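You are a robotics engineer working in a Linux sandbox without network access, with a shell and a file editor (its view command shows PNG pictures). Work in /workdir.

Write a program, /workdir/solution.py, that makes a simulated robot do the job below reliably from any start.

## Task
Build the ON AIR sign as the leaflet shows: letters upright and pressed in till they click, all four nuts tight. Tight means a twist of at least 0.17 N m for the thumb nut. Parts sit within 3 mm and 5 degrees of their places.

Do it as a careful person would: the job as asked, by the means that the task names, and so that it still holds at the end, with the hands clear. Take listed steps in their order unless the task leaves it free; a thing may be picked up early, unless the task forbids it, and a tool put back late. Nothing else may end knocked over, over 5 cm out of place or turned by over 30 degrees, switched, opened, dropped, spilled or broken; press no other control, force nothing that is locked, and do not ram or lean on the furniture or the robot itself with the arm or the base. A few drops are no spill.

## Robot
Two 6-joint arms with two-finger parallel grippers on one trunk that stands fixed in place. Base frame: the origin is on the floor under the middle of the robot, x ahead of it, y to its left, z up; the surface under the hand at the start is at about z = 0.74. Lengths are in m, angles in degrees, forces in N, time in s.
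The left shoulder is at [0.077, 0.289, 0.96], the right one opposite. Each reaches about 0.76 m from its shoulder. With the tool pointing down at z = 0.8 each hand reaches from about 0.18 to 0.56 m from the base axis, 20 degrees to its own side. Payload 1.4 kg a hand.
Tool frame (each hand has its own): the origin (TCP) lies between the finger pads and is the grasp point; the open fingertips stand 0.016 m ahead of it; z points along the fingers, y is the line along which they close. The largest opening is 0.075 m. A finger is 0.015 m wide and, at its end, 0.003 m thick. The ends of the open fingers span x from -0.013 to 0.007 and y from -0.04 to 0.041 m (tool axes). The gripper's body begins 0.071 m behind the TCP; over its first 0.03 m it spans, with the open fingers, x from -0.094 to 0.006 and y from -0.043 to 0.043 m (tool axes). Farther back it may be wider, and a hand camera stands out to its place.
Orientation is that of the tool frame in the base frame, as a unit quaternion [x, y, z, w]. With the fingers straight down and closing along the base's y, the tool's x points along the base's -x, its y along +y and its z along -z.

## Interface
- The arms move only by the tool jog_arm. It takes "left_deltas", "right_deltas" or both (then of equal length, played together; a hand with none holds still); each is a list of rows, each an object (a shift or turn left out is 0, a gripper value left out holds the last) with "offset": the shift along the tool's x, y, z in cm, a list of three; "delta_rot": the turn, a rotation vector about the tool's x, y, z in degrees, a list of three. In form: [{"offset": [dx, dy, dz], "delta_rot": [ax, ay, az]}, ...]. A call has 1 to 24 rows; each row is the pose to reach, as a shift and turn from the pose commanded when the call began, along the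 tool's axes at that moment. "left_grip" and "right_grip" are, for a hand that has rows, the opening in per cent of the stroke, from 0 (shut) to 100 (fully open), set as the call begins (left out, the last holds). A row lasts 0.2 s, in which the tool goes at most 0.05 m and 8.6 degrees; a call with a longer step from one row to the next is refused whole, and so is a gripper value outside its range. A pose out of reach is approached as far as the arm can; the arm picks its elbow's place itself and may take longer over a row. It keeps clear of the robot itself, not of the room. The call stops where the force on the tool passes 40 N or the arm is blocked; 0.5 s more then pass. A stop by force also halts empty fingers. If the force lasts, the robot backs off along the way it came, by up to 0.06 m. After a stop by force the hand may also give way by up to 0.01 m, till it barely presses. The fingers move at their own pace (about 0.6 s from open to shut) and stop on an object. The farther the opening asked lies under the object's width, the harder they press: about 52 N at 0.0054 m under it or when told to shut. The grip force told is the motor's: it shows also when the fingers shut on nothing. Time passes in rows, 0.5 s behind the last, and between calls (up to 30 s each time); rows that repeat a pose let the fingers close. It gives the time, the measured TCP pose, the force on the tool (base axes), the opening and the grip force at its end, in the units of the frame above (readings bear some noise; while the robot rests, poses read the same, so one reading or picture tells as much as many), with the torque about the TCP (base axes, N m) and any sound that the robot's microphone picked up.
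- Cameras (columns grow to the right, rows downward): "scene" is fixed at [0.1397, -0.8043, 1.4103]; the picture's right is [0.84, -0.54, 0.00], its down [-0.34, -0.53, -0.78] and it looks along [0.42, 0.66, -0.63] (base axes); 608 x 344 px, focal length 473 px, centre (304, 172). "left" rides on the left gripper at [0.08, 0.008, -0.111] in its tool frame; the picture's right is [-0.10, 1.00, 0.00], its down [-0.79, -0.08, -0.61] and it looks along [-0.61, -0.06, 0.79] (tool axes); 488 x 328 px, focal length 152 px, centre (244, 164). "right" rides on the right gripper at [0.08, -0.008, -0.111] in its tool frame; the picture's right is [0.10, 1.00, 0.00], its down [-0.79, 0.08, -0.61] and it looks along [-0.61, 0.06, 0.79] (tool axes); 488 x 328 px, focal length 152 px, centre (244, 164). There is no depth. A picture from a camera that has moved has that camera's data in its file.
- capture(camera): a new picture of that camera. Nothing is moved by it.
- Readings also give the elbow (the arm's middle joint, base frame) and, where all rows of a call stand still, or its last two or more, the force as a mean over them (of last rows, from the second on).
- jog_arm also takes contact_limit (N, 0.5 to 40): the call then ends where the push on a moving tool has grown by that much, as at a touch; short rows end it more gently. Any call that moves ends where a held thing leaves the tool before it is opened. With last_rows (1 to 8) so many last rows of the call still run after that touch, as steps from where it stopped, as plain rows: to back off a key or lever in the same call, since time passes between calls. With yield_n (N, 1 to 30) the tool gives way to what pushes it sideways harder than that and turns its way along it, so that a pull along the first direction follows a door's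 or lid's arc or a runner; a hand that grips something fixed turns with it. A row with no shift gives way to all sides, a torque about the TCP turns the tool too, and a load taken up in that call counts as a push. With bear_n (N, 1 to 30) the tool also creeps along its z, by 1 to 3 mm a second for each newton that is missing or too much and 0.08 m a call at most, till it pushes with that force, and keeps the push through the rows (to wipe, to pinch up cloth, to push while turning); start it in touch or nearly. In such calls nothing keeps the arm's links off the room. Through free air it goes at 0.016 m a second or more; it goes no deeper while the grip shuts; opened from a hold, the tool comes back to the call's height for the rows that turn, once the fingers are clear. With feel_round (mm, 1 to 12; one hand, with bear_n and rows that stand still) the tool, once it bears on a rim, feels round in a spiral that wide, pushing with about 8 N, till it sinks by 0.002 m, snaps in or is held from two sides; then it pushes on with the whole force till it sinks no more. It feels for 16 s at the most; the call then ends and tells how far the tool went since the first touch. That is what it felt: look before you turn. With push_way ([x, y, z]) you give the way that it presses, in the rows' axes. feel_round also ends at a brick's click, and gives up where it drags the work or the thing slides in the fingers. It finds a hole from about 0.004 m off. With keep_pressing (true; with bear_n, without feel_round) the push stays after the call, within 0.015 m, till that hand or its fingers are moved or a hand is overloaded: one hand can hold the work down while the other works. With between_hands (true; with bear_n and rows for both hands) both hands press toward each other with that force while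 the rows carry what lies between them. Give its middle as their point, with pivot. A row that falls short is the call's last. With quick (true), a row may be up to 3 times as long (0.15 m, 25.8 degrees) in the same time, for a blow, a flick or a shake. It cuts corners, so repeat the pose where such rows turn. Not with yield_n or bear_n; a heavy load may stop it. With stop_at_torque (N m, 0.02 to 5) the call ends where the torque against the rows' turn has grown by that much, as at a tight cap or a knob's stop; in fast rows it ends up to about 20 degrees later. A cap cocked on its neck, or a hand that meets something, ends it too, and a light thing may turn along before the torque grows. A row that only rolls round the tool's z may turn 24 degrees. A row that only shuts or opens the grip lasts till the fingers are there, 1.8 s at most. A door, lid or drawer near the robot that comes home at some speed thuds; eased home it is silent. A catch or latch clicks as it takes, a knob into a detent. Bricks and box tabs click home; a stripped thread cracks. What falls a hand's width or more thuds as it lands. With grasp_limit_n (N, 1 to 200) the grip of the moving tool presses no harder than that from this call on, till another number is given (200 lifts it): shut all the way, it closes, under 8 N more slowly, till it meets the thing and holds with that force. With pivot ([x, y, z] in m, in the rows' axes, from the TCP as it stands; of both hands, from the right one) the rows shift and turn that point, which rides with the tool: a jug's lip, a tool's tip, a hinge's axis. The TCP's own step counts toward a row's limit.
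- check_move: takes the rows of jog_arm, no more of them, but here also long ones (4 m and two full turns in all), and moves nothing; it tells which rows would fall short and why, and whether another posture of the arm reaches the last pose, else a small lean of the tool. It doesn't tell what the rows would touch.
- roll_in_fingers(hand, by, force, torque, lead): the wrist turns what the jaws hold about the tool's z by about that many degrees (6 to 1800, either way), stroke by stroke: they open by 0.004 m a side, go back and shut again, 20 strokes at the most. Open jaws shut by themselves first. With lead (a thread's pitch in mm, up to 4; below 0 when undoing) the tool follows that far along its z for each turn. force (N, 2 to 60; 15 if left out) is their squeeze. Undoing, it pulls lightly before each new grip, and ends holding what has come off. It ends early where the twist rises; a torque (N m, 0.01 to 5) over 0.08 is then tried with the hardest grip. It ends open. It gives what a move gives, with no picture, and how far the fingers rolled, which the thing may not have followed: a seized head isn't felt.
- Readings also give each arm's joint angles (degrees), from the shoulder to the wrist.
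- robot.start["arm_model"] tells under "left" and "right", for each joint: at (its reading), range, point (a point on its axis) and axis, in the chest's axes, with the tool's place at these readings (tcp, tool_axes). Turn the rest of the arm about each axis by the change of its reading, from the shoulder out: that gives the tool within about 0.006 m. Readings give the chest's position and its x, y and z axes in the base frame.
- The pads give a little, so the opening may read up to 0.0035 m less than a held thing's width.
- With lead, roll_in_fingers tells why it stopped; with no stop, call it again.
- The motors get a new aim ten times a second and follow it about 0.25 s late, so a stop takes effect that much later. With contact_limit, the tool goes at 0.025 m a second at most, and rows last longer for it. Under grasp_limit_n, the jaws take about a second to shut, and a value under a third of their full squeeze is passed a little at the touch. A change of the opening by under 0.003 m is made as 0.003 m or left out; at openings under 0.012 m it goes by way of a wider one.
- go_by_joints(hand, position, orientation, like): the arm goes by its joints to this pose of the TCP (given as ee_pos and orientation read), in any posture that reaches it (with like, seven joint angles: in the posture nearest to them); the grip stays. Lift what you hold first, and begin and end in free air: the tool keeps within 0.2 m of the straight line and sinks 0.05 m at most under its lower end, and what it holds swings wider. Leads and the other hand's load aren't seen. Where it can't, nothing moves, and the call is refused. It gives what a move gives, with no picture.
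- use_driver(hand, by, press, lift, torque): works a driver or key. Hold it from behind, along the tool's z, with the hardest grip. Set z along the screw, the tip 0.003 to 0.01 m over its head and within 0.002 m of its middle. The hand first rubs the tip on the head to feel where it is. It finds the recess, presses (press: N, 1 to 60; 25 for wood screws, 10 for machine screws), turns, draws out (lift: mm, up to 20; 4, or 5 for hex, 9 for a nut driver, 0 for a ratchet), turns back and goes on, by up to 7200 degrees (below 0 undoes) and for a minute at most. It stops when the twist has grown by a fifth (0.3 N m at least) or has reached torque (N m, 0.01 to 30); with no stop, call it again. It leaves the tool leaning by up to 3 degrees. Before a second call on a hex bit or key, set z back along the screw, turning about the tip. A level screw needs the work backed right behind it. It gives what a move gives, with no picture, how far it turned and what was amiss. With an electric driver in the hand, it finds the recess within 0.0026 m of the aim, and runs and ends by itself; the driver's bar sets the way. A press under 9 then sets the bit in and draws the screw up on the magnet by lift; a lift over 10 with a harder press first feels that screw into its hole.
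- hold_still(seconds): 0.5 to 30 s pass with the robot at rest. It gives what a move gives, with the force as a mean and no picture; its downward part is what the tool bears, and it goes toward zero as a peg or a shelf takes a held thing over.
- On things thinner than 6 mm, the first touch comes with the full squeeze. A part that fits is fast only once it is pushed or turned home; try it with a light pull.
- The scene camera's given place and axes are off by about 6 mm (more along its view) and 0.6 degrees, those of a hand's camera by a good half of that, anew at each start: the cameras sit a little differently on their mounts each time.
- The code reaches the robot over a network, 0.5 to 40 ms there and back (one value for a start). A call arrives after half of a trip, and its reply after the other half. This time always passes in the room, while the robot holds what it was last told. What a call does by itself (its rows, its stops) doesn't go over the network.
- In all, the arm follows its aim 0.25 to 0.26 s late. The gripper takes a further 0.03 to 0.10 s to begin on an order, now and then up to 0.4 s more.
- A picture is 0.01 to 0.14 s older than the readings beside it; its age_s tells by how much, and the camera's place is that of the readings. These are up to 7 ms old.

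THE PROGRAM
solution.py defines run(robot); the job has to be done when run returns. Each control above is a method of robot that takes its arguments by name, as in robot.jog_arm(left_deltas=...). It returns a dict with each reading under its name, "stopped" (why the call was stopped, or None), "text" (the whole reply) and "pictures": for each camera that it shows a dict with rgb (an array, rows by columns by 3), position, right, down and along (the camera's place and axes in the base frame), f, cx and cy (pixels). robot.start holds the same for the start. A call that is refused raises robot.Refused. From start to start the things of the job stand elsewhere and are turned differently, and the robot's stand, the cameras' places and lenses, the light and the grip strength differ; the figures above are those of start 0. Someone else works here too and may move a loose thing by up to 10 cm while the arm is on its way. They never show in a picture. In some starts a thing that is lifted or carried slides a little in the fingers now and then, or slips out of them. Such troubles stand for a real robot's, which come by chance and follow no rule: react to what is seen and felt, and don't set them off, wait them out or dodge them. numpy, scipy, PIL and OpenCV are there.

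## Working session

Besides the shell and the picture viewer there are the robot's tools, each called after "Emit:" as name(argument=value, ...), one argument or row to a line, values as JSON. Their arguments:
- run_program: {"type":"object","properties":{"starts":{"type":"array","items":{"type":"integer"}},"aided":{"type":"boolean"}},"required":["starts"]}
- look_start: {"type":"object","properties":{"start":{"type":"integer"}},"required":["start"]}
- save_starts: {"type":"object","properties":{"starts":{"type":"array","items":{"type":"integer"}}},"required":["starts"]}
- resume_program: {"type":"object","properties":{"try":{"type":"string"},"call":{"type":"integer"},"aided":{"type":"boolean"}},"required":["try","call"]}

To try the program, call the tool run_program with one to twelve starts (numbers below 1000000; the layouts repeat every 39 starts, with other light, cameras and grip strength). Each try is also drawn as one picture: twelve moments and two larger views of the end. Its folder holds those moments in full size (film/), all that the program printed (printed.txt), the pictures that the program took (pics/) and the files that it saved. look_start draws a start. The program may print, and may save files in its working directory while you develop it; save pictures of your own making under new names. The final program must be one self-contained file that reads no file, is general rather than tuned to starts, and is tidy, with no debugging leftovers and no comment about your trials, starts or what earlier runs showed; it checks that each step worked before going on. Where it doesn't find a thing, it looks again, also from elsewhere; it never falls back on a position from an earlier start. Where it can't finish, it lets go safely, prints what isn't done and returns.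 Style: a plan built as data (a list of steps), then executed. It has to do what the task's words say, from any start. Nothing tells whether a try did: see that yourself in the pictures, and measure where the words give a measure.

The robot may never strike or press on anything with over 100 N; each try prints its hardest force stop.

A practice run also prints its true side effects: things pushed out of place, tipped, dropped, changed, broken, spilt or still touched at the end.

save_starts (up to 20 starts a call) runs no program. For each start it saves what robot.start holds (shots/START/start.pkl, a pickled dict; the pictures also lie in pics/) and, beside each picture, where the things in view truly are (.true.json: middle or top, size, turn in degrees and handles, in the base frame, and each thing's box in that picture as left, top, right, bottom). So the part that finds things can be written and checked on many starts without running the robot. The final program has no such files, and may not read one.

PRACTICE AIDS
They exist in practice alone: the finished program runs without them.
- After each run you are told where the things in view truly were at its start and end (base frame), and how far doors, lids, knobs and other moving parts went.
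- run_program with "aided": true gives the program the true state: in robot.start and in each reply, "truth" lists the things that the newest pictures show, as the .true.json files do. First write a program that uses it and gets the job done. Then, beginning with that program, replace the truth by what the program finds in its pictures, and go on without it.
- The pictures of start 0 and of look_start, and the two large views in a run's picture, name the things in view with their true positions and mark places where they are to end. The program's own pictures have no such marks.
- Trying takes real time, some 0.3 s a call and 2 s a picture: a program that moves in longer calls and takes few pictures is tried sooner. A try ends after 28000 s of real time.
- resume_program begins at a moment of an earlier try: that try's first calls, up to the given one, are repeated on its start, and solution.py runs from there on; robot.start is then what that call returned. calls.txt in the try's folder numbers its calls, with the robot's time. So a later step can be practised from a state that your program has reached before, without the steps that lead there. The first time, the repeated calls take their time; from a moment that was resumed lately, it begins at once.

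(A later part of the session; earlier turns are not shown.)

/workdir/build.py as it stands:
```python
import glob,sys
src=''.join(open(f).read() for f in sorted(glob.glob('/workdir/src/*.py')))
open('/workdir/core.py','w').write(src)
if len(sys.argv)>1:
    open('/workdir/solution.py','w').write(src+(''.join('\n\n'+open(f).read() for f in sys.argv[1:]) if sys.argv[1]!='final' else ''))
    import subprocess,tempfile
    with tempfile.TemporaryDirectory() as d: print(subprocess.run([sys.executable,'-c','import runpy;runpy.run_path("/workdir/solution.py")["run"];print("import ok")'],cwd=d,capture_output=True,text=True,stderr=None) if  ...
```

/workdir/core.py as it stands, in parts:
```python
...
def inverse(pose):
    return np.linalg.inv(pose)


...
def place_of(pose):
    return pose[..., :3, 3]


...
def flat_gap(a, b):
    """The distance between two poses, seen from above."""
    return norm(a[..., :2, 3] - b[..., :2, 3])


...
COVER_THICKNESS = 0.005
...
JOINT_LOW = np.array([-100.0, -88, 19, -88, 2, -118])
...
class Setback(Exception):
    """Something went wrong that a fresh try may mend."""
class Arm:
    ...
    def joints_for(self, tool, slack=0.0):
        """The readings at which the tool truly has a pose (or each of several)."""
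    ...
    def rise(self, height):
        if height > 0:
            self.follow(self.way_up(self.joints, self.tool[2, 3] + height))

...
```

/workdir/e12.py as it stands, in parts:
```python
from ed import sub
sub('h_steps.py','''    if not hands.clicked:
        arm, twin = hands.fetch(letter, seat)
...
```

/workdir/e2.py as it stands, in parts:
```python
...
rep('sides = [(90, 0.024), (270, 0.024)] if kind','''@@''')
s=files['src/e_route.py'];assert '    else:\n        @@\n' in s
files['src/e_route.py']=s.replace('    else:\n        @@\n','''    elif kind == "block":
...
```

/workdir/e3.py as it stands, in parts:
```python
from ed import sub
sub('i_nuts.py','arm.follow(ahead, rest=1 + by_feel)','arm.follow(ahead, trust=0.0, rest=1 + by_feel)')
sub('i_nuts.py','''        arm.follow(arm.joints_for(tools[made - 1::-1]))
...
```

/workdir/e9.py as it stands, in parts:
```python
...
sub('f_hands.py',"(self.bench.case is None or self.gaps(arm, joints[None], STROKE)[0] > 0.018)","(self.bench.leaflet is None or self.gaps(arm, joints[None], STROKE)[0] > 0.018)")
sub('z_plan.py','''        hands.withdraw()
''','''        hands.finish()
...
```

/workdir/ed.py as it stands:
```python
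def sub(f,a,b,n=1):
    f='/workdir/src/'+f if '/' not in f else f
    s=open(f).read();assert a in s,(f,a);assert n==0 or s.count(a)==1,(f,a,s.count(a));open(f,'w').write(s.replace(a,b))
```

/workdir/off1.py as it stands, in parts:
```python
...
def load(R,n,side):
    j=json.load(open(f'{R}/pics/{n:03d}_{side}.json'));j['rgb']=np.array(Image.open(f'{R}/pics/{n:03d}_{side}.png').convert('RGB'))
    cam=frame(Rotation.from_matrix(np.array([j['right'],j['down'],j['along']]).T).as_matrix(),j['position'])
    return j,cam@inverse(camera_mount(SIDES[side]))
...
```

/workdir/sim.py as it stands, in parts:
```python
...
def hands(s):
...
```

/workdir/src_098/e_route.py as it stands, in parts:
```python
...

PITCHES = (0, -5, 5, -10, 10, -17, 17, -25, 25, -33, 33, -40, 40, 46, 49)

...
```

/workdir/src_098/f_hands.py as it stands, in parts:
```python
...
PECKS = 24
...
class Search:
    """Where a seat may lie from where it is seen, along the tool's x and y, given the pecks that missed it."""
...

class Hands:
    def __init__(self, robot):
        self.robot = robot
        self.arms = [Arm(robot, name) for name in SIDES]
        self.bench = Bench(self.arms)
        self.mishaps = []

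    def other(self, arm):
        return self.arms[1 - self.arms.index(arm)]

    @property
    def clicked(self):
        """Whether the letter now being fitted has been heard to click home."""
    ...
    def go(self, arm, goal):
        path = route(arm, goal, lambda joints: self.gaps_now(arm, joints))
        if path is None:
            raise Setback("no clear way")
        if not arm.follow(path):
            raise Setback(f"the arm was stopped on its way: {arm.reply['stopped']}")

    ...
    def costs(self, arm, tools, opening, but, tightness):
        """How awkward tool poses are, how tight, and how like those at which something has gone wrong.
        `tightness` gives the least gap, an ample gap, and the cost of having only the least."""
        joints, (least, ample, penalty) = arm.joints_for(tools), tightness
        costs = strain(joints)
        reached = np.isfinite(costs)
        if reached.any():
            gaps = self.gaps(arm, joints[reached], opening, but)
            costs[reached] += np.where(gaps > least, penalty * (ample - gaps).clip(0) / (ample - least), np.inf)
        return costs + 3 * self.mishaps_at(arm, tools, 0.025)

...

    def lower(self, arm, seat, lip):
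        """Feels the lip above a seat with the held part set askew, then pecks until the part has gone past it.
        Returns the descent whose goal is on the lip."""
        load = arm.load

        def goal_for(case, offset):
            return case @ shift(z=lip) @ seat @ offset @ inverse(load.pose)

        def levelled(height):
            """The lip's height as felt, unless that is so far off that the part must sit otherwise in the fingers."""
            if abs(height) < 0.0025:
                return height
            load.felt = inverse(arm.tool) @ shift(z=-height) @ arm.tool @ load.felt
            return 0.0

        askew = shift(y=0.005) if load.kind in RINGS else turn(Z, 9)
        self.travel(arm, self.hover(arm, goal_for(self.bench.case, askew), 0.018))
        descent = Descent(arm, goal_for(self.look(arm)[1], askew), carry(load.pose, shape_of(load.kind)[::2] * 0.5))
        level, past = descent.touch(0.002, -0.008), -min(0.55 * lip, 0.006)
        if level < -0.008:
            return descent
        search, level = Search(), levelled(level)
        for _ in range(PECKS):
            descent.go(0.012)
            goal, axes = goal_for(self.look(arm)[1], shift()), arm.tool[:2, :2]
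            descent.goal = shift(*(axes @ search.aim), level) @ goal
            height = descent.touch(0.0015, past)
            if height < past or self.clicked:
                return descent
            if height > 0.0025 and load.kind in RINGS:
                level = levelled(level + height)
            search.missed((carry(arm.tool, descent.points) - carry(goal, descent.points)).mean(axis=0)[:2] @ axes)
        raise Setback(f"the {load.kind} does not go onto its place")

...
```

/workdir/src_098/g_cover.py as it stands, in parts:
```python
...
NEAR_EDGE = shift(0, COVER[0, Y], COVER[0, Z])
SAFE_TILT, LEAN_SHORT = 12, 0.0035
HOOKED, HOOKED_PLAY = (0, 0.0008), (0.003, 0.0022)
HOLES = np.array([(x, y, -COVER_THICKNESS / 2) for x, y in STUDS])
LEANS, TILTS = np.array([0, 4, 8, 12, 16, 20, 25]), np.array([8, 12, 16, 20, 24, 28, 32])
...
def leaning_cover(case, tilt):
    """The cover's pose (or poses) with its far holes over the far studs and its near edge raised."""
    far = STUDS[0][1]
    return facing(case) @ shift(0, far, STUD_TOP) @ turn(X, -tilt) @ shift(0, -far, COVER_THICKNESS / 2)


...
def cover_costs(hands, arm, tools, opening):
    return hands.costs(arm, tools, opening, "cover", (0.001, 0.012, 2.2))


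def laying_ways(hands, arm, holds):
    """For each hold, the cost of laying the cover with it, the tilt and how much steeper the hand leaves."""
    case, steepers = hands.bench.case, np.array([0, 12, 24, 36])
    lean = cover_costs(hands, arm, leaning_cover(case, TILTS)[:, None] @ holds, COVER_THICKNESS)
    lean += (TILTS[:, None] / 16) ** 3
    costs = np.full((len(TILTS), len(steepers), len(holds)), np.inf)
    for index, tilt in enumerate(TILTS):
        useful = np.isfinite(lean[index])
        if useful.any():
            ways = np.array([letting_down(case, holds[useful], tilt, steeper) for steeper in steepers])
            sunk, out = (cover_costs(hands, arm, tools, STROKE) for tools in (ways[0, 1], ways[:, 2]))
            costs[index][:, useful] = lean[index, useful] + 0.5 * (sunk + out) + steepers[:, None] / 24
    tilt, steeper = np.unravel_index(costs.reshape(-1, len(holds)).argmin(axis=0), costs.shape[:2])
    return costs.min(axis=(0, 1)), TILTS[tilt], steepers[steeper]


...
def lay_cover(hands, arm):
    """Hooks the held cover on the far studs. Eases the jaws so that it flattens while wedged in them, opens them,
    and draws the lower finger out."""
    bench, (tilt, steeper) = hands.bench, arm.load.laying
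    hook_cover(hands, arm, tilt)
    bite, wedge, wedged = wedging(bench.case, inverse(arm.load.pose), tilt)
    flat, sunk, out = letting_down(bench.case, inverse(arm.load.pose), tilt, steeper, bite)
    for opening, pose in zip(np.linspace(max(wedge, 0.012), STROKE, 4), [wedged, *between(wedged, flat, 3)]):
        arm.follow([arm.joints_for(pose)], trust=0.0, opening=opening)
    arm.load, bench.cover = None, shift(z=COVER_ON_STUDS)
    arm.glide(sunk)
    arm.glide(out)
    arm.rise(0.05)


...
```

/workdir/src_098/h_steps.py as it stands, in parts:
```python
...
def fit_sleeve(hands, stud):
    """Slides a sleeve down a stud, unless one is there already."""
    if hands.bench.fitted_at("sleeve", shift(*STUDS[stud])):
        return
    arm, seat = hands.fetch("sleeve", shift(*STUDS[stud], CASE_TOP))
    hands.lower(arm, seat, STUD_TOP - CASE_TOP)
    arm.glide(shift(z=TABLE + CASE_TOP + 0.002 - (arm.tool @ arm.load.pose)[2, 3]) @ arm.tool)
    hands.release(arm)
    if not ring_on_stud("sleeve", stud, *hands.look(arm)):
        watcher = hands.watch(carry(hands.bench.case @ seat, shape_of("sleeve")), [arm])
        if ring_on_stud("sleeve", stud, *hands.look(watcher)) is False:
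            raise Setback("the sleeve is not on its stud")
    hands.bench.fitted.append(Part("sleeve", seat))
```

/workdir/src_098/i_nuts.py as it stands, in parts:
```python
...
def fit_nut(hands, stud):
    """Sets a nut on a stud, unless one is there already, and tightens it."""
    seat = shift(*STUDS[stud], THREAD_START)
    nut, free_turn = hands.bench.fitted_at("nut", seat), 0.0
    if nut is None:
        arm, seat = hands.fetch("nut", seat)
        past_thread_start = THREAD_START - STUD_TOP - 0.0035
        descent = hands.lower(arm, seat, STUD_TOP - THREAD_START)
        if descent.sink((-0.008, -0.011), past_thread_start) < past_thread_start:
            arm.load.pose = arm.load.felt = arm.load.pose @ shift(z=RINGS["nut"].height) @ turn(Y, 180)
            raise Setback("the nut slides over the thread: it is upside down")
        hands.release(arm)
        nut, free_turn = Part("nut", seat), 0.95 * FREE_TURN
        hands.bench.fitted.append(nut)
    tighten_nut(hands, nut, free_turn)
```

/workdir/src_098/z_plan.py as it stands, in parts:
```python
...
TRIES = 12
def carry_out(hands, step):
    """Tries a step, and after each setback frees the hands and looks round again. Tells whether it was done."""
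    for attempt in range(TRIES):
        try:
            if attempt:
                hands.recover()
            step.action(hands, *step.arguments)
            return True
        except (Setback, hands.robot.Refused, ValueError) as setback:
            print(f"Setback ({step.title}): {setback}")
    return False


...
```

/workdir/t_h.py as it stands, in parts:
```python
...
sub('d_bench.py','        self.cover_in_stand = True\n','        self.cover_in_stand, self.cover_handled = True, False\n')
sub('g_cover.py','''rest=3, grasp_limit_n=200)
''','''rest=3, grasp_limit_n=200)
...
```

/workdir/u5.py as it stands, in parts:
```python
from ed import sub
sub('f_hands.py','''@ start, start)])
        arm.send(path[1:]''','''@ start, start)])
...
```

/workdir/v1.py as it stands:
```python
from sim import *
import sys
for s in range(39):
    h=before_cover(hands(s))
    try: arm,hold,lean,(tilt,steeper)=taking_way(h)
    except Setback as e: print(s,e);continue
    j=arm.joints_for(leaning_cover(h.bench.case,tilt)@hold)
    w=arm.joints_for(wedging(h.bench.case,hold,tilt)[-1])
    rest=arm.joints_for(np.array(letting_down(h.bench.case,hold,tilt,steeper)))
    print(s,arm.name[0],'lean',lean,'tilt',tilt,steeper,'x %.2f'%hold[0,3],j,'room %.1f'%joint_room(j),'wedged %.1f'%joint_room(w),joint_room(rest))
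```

```bash
cd /workdir && python3 - <<'E'
from ed import sub
sub('e_route.py','PITCHES = (0, -5, 5, -10, 10, -17, 17, -25, 25, -33, 33, -40, 40, 46, 49)','PITCHES = (0, -5, 5, -10, 10, -13, -17, 17, -21, -25, 25, -33, 33, -40, 40, 46, 49)')
sub('f_hands.py','''    def lower(self, arm, seat, lip):
''','''    def over(self, arm, seat):
        """Whether the held part is right over a seat, as a ring that has slid down beside its stud is not."""
        return flat_gap(arm.tool @ arm.load.pose, self.bench.case @ seat) < 0.0065

    def lower(self, arm, seat, lip):
''')
sub('f_hands.py','''        if level < -0.008:
            return descent
        search, level = Search(), levelled(level)
        for _ in range(PECKS):
            descent.go(0.012)
''','''        if level < -0.008 and self.over(arm, seat):
            return descent
        search, level = Search(), 0.0 if level < -0.008 else levelled(level)
        for _ in range(PECKS):
            if descent.height < past:
                arm.rise(0.004 - descent.height)
            descent.go(0.012)
''')
sub('f_hands.py','''            if height < past or self.clicked:
''','''            if height < past and self.over(arm, seat) or self.clicked:
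''')
sub('i_nuts.py','''past_thread_start) < past_thread_start:
''','''past_thread_start) < past_thread_start:
            if not hands.over(arm, seat):
                raise Setback("the nut has slid off its stud")
''')
sub('h_steps.py','''is False:
            raise''','''is False:
            hands.bench.missing["sleeve"].append(place_of(hands.bench.case @ seat)[:2])
            raise''')
sub('f_hands.py','''class Hands:
    def __init__(self, robot):''','''class Hands:
    """`mishaps` are the places of the arms when something went wrong, and `daring` is how much closer to things
    than usual they may now be sent."""

    def __init__(self, robot):''')
sub('f_hands.py','''        self.mishaps = []
''','''        self.mishaps = []
        self.daring = 0.0
''')
sub('f_hands.py','''            costs[reached] += np.where(gaps > least, penalty * (ample - gaps).clip(0) / (ample - least), np.inf)
''','''            squeeze = penalty * (ample - gaps).clip(0) / (ample - least)
            costs[reached] += np.where(gaps > least - self.daring, squeeze, np.inf)
''')
sub('z_plan.py','''    for attempt in range(TRIES):
        try:''','''    for attempt in range(TRIES):
        hands.daring = 0.001 * np.clip(attempt - 3, 0, 6)
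        try:''')
sub('g_cover.py','''    lean = cover_costs(hands, arm, leaning_cover(case, TILTS)[:, None] @ holds, COVER_THICKNESS)
    lean += (TILTS[:, None] / 16) ** 3
''','''    leaning = leaning_cover(case, TILTS)[:, None] @ holds
    wrist_room = np.nan_to_num(arm.joints_for(leaning)[..., 3] - JOINT_LOW[3])
    lean = cover_costs(hands, arm, leaning, COVER_THICKNESS) + (TILTS[:, None] / 16) ** 3
    lean += (WRIST_SAG_ROOM - wrist_room).clip(0) ** 2 / 8
''')
sub('g_cover.py','''SAFE_TILT, LEAN_SHORT = 12, 0.0035
''','''SAFE_TILT, LEAN_SHORT, WRIST_SAG_ROOM = 12, 0.0035, 13
''')
sub('g_cover.py','''    bench, (tilt, steeper) = hands.bench, arm.load.laying
    hook_cover''','''    cost, *laying = (each[0] for each in laying_ways(hands, arm, inverse(arm.load.pose)[None]))
    bench, (tilt, steeper) = hands.bench, laying if np.isfinite(cost) else arm.load.laying
    hook_cover''')
E
python3 build.py && python3 v1.py | cut -c1-110
```

```text
0 r lean 16 tilt 24 0 x 0.00 [ 19.   37.6 146.2 -71.8  85.5  97.1] room 16.2 wedged 11.6 [16.3 14.5  8.6]
1 l lean 0 tilt 28 12 x 0.00 [ 64.6  24.9 139.7 -22.4 143.4 -43.1] room 34.6 wedged 33.9 [35.3 35.2 36.3]
2 r lean 8 tilt 28 12 x 0.02 [ 64.6  41.2 110.9  46.1 154.5   5.2] room 23.5 wedged 23.9 [23.3 23.3 34. ]
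3 l lean 4 tilt 20 12 x -0.02 [ 62.3  39.4 138.4 -64.3 127.4 -66.7] room 23.7 wedged 21.5 [24.3 22.6 37.8]
4 l lean 0 tilt 28 12 x 0.00 [ 67.2  23.9 144.2 -35.3 137.1 -49.4] room 30.8 wedged 30.3 [31.1 31.1 33.8]
5 r lean 0 tilt 32 12 x 0.00 [ 66.4  17.8 144.9 -18.3 139.1 -42.6] room 30.1 wedged 29.0 [29.9 29.8 33.7]
6 l lean 20 tilt 20 0 x 0.00 [ 47.5  46.5 134.5 -73.9 105.1 105.9] room 12.1 wedged 11.9 [12.4 12.4 10.4]
7 l lean 8 tilt 24 12 x -0.02 [ 47.   33.1 153.8 -76.2 103.6 -71.5] room 11.8 wedged 6.8 [11.2  8.9 22.4]
8 l lean 0 tilt 24 12 x -0.02 [ 68.6  38.3 126.1 -43.7 132.2 -58.1] room 31.4 wedged 30.7 [32.3 32.3 31.9]
9 r lean 8 tilt 20 12 x 0.00 [ 52.1  35.8 155.9 -76.3 128.5 -68.9] room 11.7 wedged 8.6 [12.6 10.3 20.3]
10 l lean 8 tilt 20 12 x 0.00 [ 52.6  41.3 140.1 -73.7 109.9 -72.4] room 14.3 wedged 11.9 [15.3 13.7 33.7]
11 r lean 4 tilt 28 12 x -0.02 [ 67.4  23.  144.3 -30.9 142.3 -39. ] room 30.7 wedged 30.7 [30.4 30.4 33.3]
12 r lean 0 tilt 28 12 x 0.00 [ 65.8  22.5 146.9 -36.  137.5 -48.8] room 28.1 wedged 27.6 [28.3 28.4 31.6]
13 r lean 20 tilt 20 0 x 0.00 [ 30.8  39.1 145.2 -71.6 118.7 102.1] room 15.9 wedged 13.6 [16.2 15.9 11.8]
14 l lean 4 tilt 20 0 x -0.06 [ 50.6  45.  132.8 -73.4  97.4 -74. ] room 14.6 wedged 12.5 [15.8 14.3 11. ]
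15 r lean 4 tilt 24 12 x 0.00 [ 53.9  32.8 152.6 -73.6 111.8 -67.9] room 14.4 wedged 9.7 [13.5 11.3 23.6]
16 l lean 0 tilt 24 12 x -0.02 [ 54.7  32.8 152.5 -73.5 111.6 -68. ] room 14.5 wedged 9.8 [13.6 11.4 23.8]
17 l lean 4 tilt 24 12 x 0.00 [ 17.3  40.2 146.8 -76.3  75.8  97.5] room 11.7 wedged 7.1 [11.9 10.1 17.2]
18 r lean 4 tilt 24 12 x 0.00 [ 57.9  30.4 153.7 -68.7 118.4 -67.4] room 19.3 wedged 14.5 [18.2 15.9 23.3]
19 r lean 12 tilt 20 0 x 0.04 [ 55.7  42.3 135.  -69.  114.8 -70.5] room 19.0 wedged 16.8 [19.9 18.3 16.5]
20 r lean 12 tilt 20 0 x 0.08 [  1.2  43.9 142.8 -72.7  24.2 -94.8] room 15.3 wedged 12.6 [16.9 15.3  9.7]
21 l lean 0 tilt 24 12 x -0.08 [  8.1  42.3 141.2 -74.6  37.3 -84.4] room 13.4 wedged 9.2 [13.8 12.2 28.1]
22 r lean 0 tilt 24 12 x 0.00 [ 63.4  35.2 142.1 -65.  115.  -66.3] room 23.0 wedged 19.3 [22.3 20.5 34.4]
23 r lean 20 tilt 20 12 x 0.02 [ 52.4  37.9 149.2 -75.6 120.2 -70.6] room 12.4 wedged 9.6 [13.4 11.4 26.5]
24 r lean 4 tilt 32 24 x -0.08 [ 78.6  45.9  94.1  -3.4 141.  -31.6] room 21.4 wedged 20.2 [22.  22.  26.6]
25 r lean 16 tilt 24 0 x 0.00 [ 35.9  29.8 157.6 -69.4 120.6 105.9] room 12.1 wedged 11.7 [12.6 12.6 10.2]
26 l lean 0 tilt 24 0 x -0.08 [ 39.4  43.3 132.7 -71.4  77.1 -74. ] room 16.6 wedged 13.0 [16.6 15.2 10.7]
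27 l lean 0 tilt 28 12 x -0.02 [ 72.   32.3 129.4 -34.8 132.9 -51.3] room 28.0 wedged 26.9 [28.9 28.8 28.9]
28 l lean 4 tilt 24 12 x -0.02 [ 69.1  42.7 120.4 -49.7 120.2 -63.7] room 30.9 wedged 30.3 [31.8 31.8 31.3]
29 l lean 0 tilt 24 12 x -0.02 [ 62.3  32.  144.4 -58.2 126.8 -62.2] room 29.8 wedged 26.0 [28.5 26.6 32.9]
30 r lean 12 tilt 20 0 x 0.02 [ 50.7  41.8 139.1 -73.7 105.2 -74. ] room 14.3 wedged 11.9 [15.5 13.9 10.6]
31 r lean 0 tilt 32 24 x 0.02 [ 65.5  13.7 154.  -33.9 131.1 -50.4] room 21.0 wedged 19.7 [20.9 20.8 31.9]
32 r lean 0 tilt 28 12 x 0.00 [ 65.2  42.7 108.4  52.  153.5  10.6] room 24.5 wedged 25.0 [24.1 24.1 34.8]
33 l lean 16 tilt 24 0 x -0.02 [ 29.2  38.  144.1 -70.2  89.3  98.9] room 17.8 wedged 13.4 [17.8 16.  10.6]
34 l lean 0 tilt 28 12 x 0.00 [ 53.5  21.3 163.5 -67.3 109.5 -68.8] room 11.5 wedged 10.8 [12.6 12.8 14.4]
35 r lean 16 tilt 32 12 x 0.00 [ 58.5  13.6 166.4 -60.7 112.  -59.6] room 8.6 wedged 7.6 [ 9.   9.1 11. ]
36 r lean 4 tilt 28 12 x -0.04 [ 60.6  16.8 153.8 -24.7 145.2 -39. ] room 21.2 wedged 20.8 [21.1 21.1 24.7]
37 r lean 12 tilt 20 0 x 0.00 [ 41.   37.3 150.9 -73.2 126.2 106.2] room 11.8 wedged 11.6 [12.3 12.3  9.8]
38 r lean 4 tilt 28 12 x 0.00 [ 18.1  33.8 155.2 -74.8  76.   98.9] room 13.2 wedged 5.7 [11.1  8.9 15.8]
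```

```bash
cd /workdir && python3 build.py final && awk 'length>120' solution.py | wc -l && wc -l solution.py && diff sol_final_b.py solution.py
```

```text
import ok
0
3059 solution.py
1745c1745
< PITCHES = (0, -5, 5, -10, 10, -17, 17, -25, 25, -33, 33, -40, 40, 46, 49)
---
> PITCHES = (0, -5, 5, -10, 10, -13, -17, 17, -21, -25, 25, -33, 33, -40, 40, 46, 49)
1881a1882,1884
>     """`mishaps` are the places of the arms when something went wrong, and `daring` is how much closer to things
>     than usual they may now be sent."""
> 
1886a1890
>         self.daring = 0.0
2170c2174,2175
<             costs[reached] += np.where(gaps > least, penalty * (ample - gaps).clip(0) / (ample - least), np.inf)
---
>             squeeze = penalty * (ample - gaps).clip(0) / (ample - least)
>             costs[reached] += np.where(gaps > least - self.daring, squeeze, np.inf)
2300a2306,2309
>     def over(self, arm, seat):
>         """Whether the held part is right over a seat, as a ring that has slid down beside its stud is not."""
>         return flat_gap(arm.tool @ arm.load.pose, self.bench.case @ seat) < 0.0065
> 
2320c2329
<         if level < -0.008:
---
>         if level < -0.008 and self.over(arm, seat):
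2322c2331
<         search, level = Search(), levelled(level)
---
>         search, level = Search(), 0.0 if level < -0.008 else levelled(level)
2323a2333,2334
>             if descent.height < past:
>                 arm.rise(0.004 - descent.height)
2328c2339
<             if height < past or self.clicked:
---
>             if height < past and self.over(arm, seat) or self.clicked:
2508c2519
< SAFE_TILT, LEAN_SHORT = 12, 0.0035
---
> SAFE_TILT, LEAN_SHORT, WRIST_SAG_ROOM = 12, 0.0035, 13
2575,2576c2586,2589
<     lean = cover_costs(hands, arm, leaning_cover(case, TILTS)[:, None] @ holds, COVER_THICKNESS)
<     lean += (TILTS[:, None] / 16) ** 3
---
>     leaning = leaning_cover(case, TILTS)[:, None] @ holds
>     wrist_room = np.nan_to_num(arm.joints_for(leaning)[..., 3] - JOINT_LOW[3])
>     lean = cover_costs(hands, arm, leaning, COVER_THICKNESS) + (TILTS[:, None] / 16) ** 3
>     lean += (WRIST_SAG_ROOM - wrist_room).clip(0) ** 2 / 8
2762c2775,2776
<     bench, (tilt, steeper) = hands.bench, arm.load.laying
---
>     cost, *laying = (each[0] for each in laying_ways(hands, arm, inverse(arm.load.pose)[None]))
>     bench, (tilt, steeper) = hands.bench, laying if np.isfinite(cost) else arm.load.laying
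2913a2928
>             hands.bench.missing["sleeve"].append(place_of(hands.bench.case @ seat)[:2])
2991a3007,3008
>             if not hands.over(arm, seat):
>                 raise Setback("the nut has slid off its stud")
3022a3040
>         hands.daring = 0.001 * np.clip(attempt - 3, 0, 6)
```

```bash
cd /workdir && cp -r src src_102 && cp solution.py sol_final_c.py && grep -n "print(" solution.py | head -30; grep -n -i "start [0-9]\|trial\|debug\|TODO" solution.py | head
```

```text
3047:            print(f"Setback ({step.title}): {setback}")
3058:        print(f"The hands are not back at rest: {setback}")
3059:    print("Not done: " + "; ".join(step.title for step in left) if left else "The sign is built.")
```

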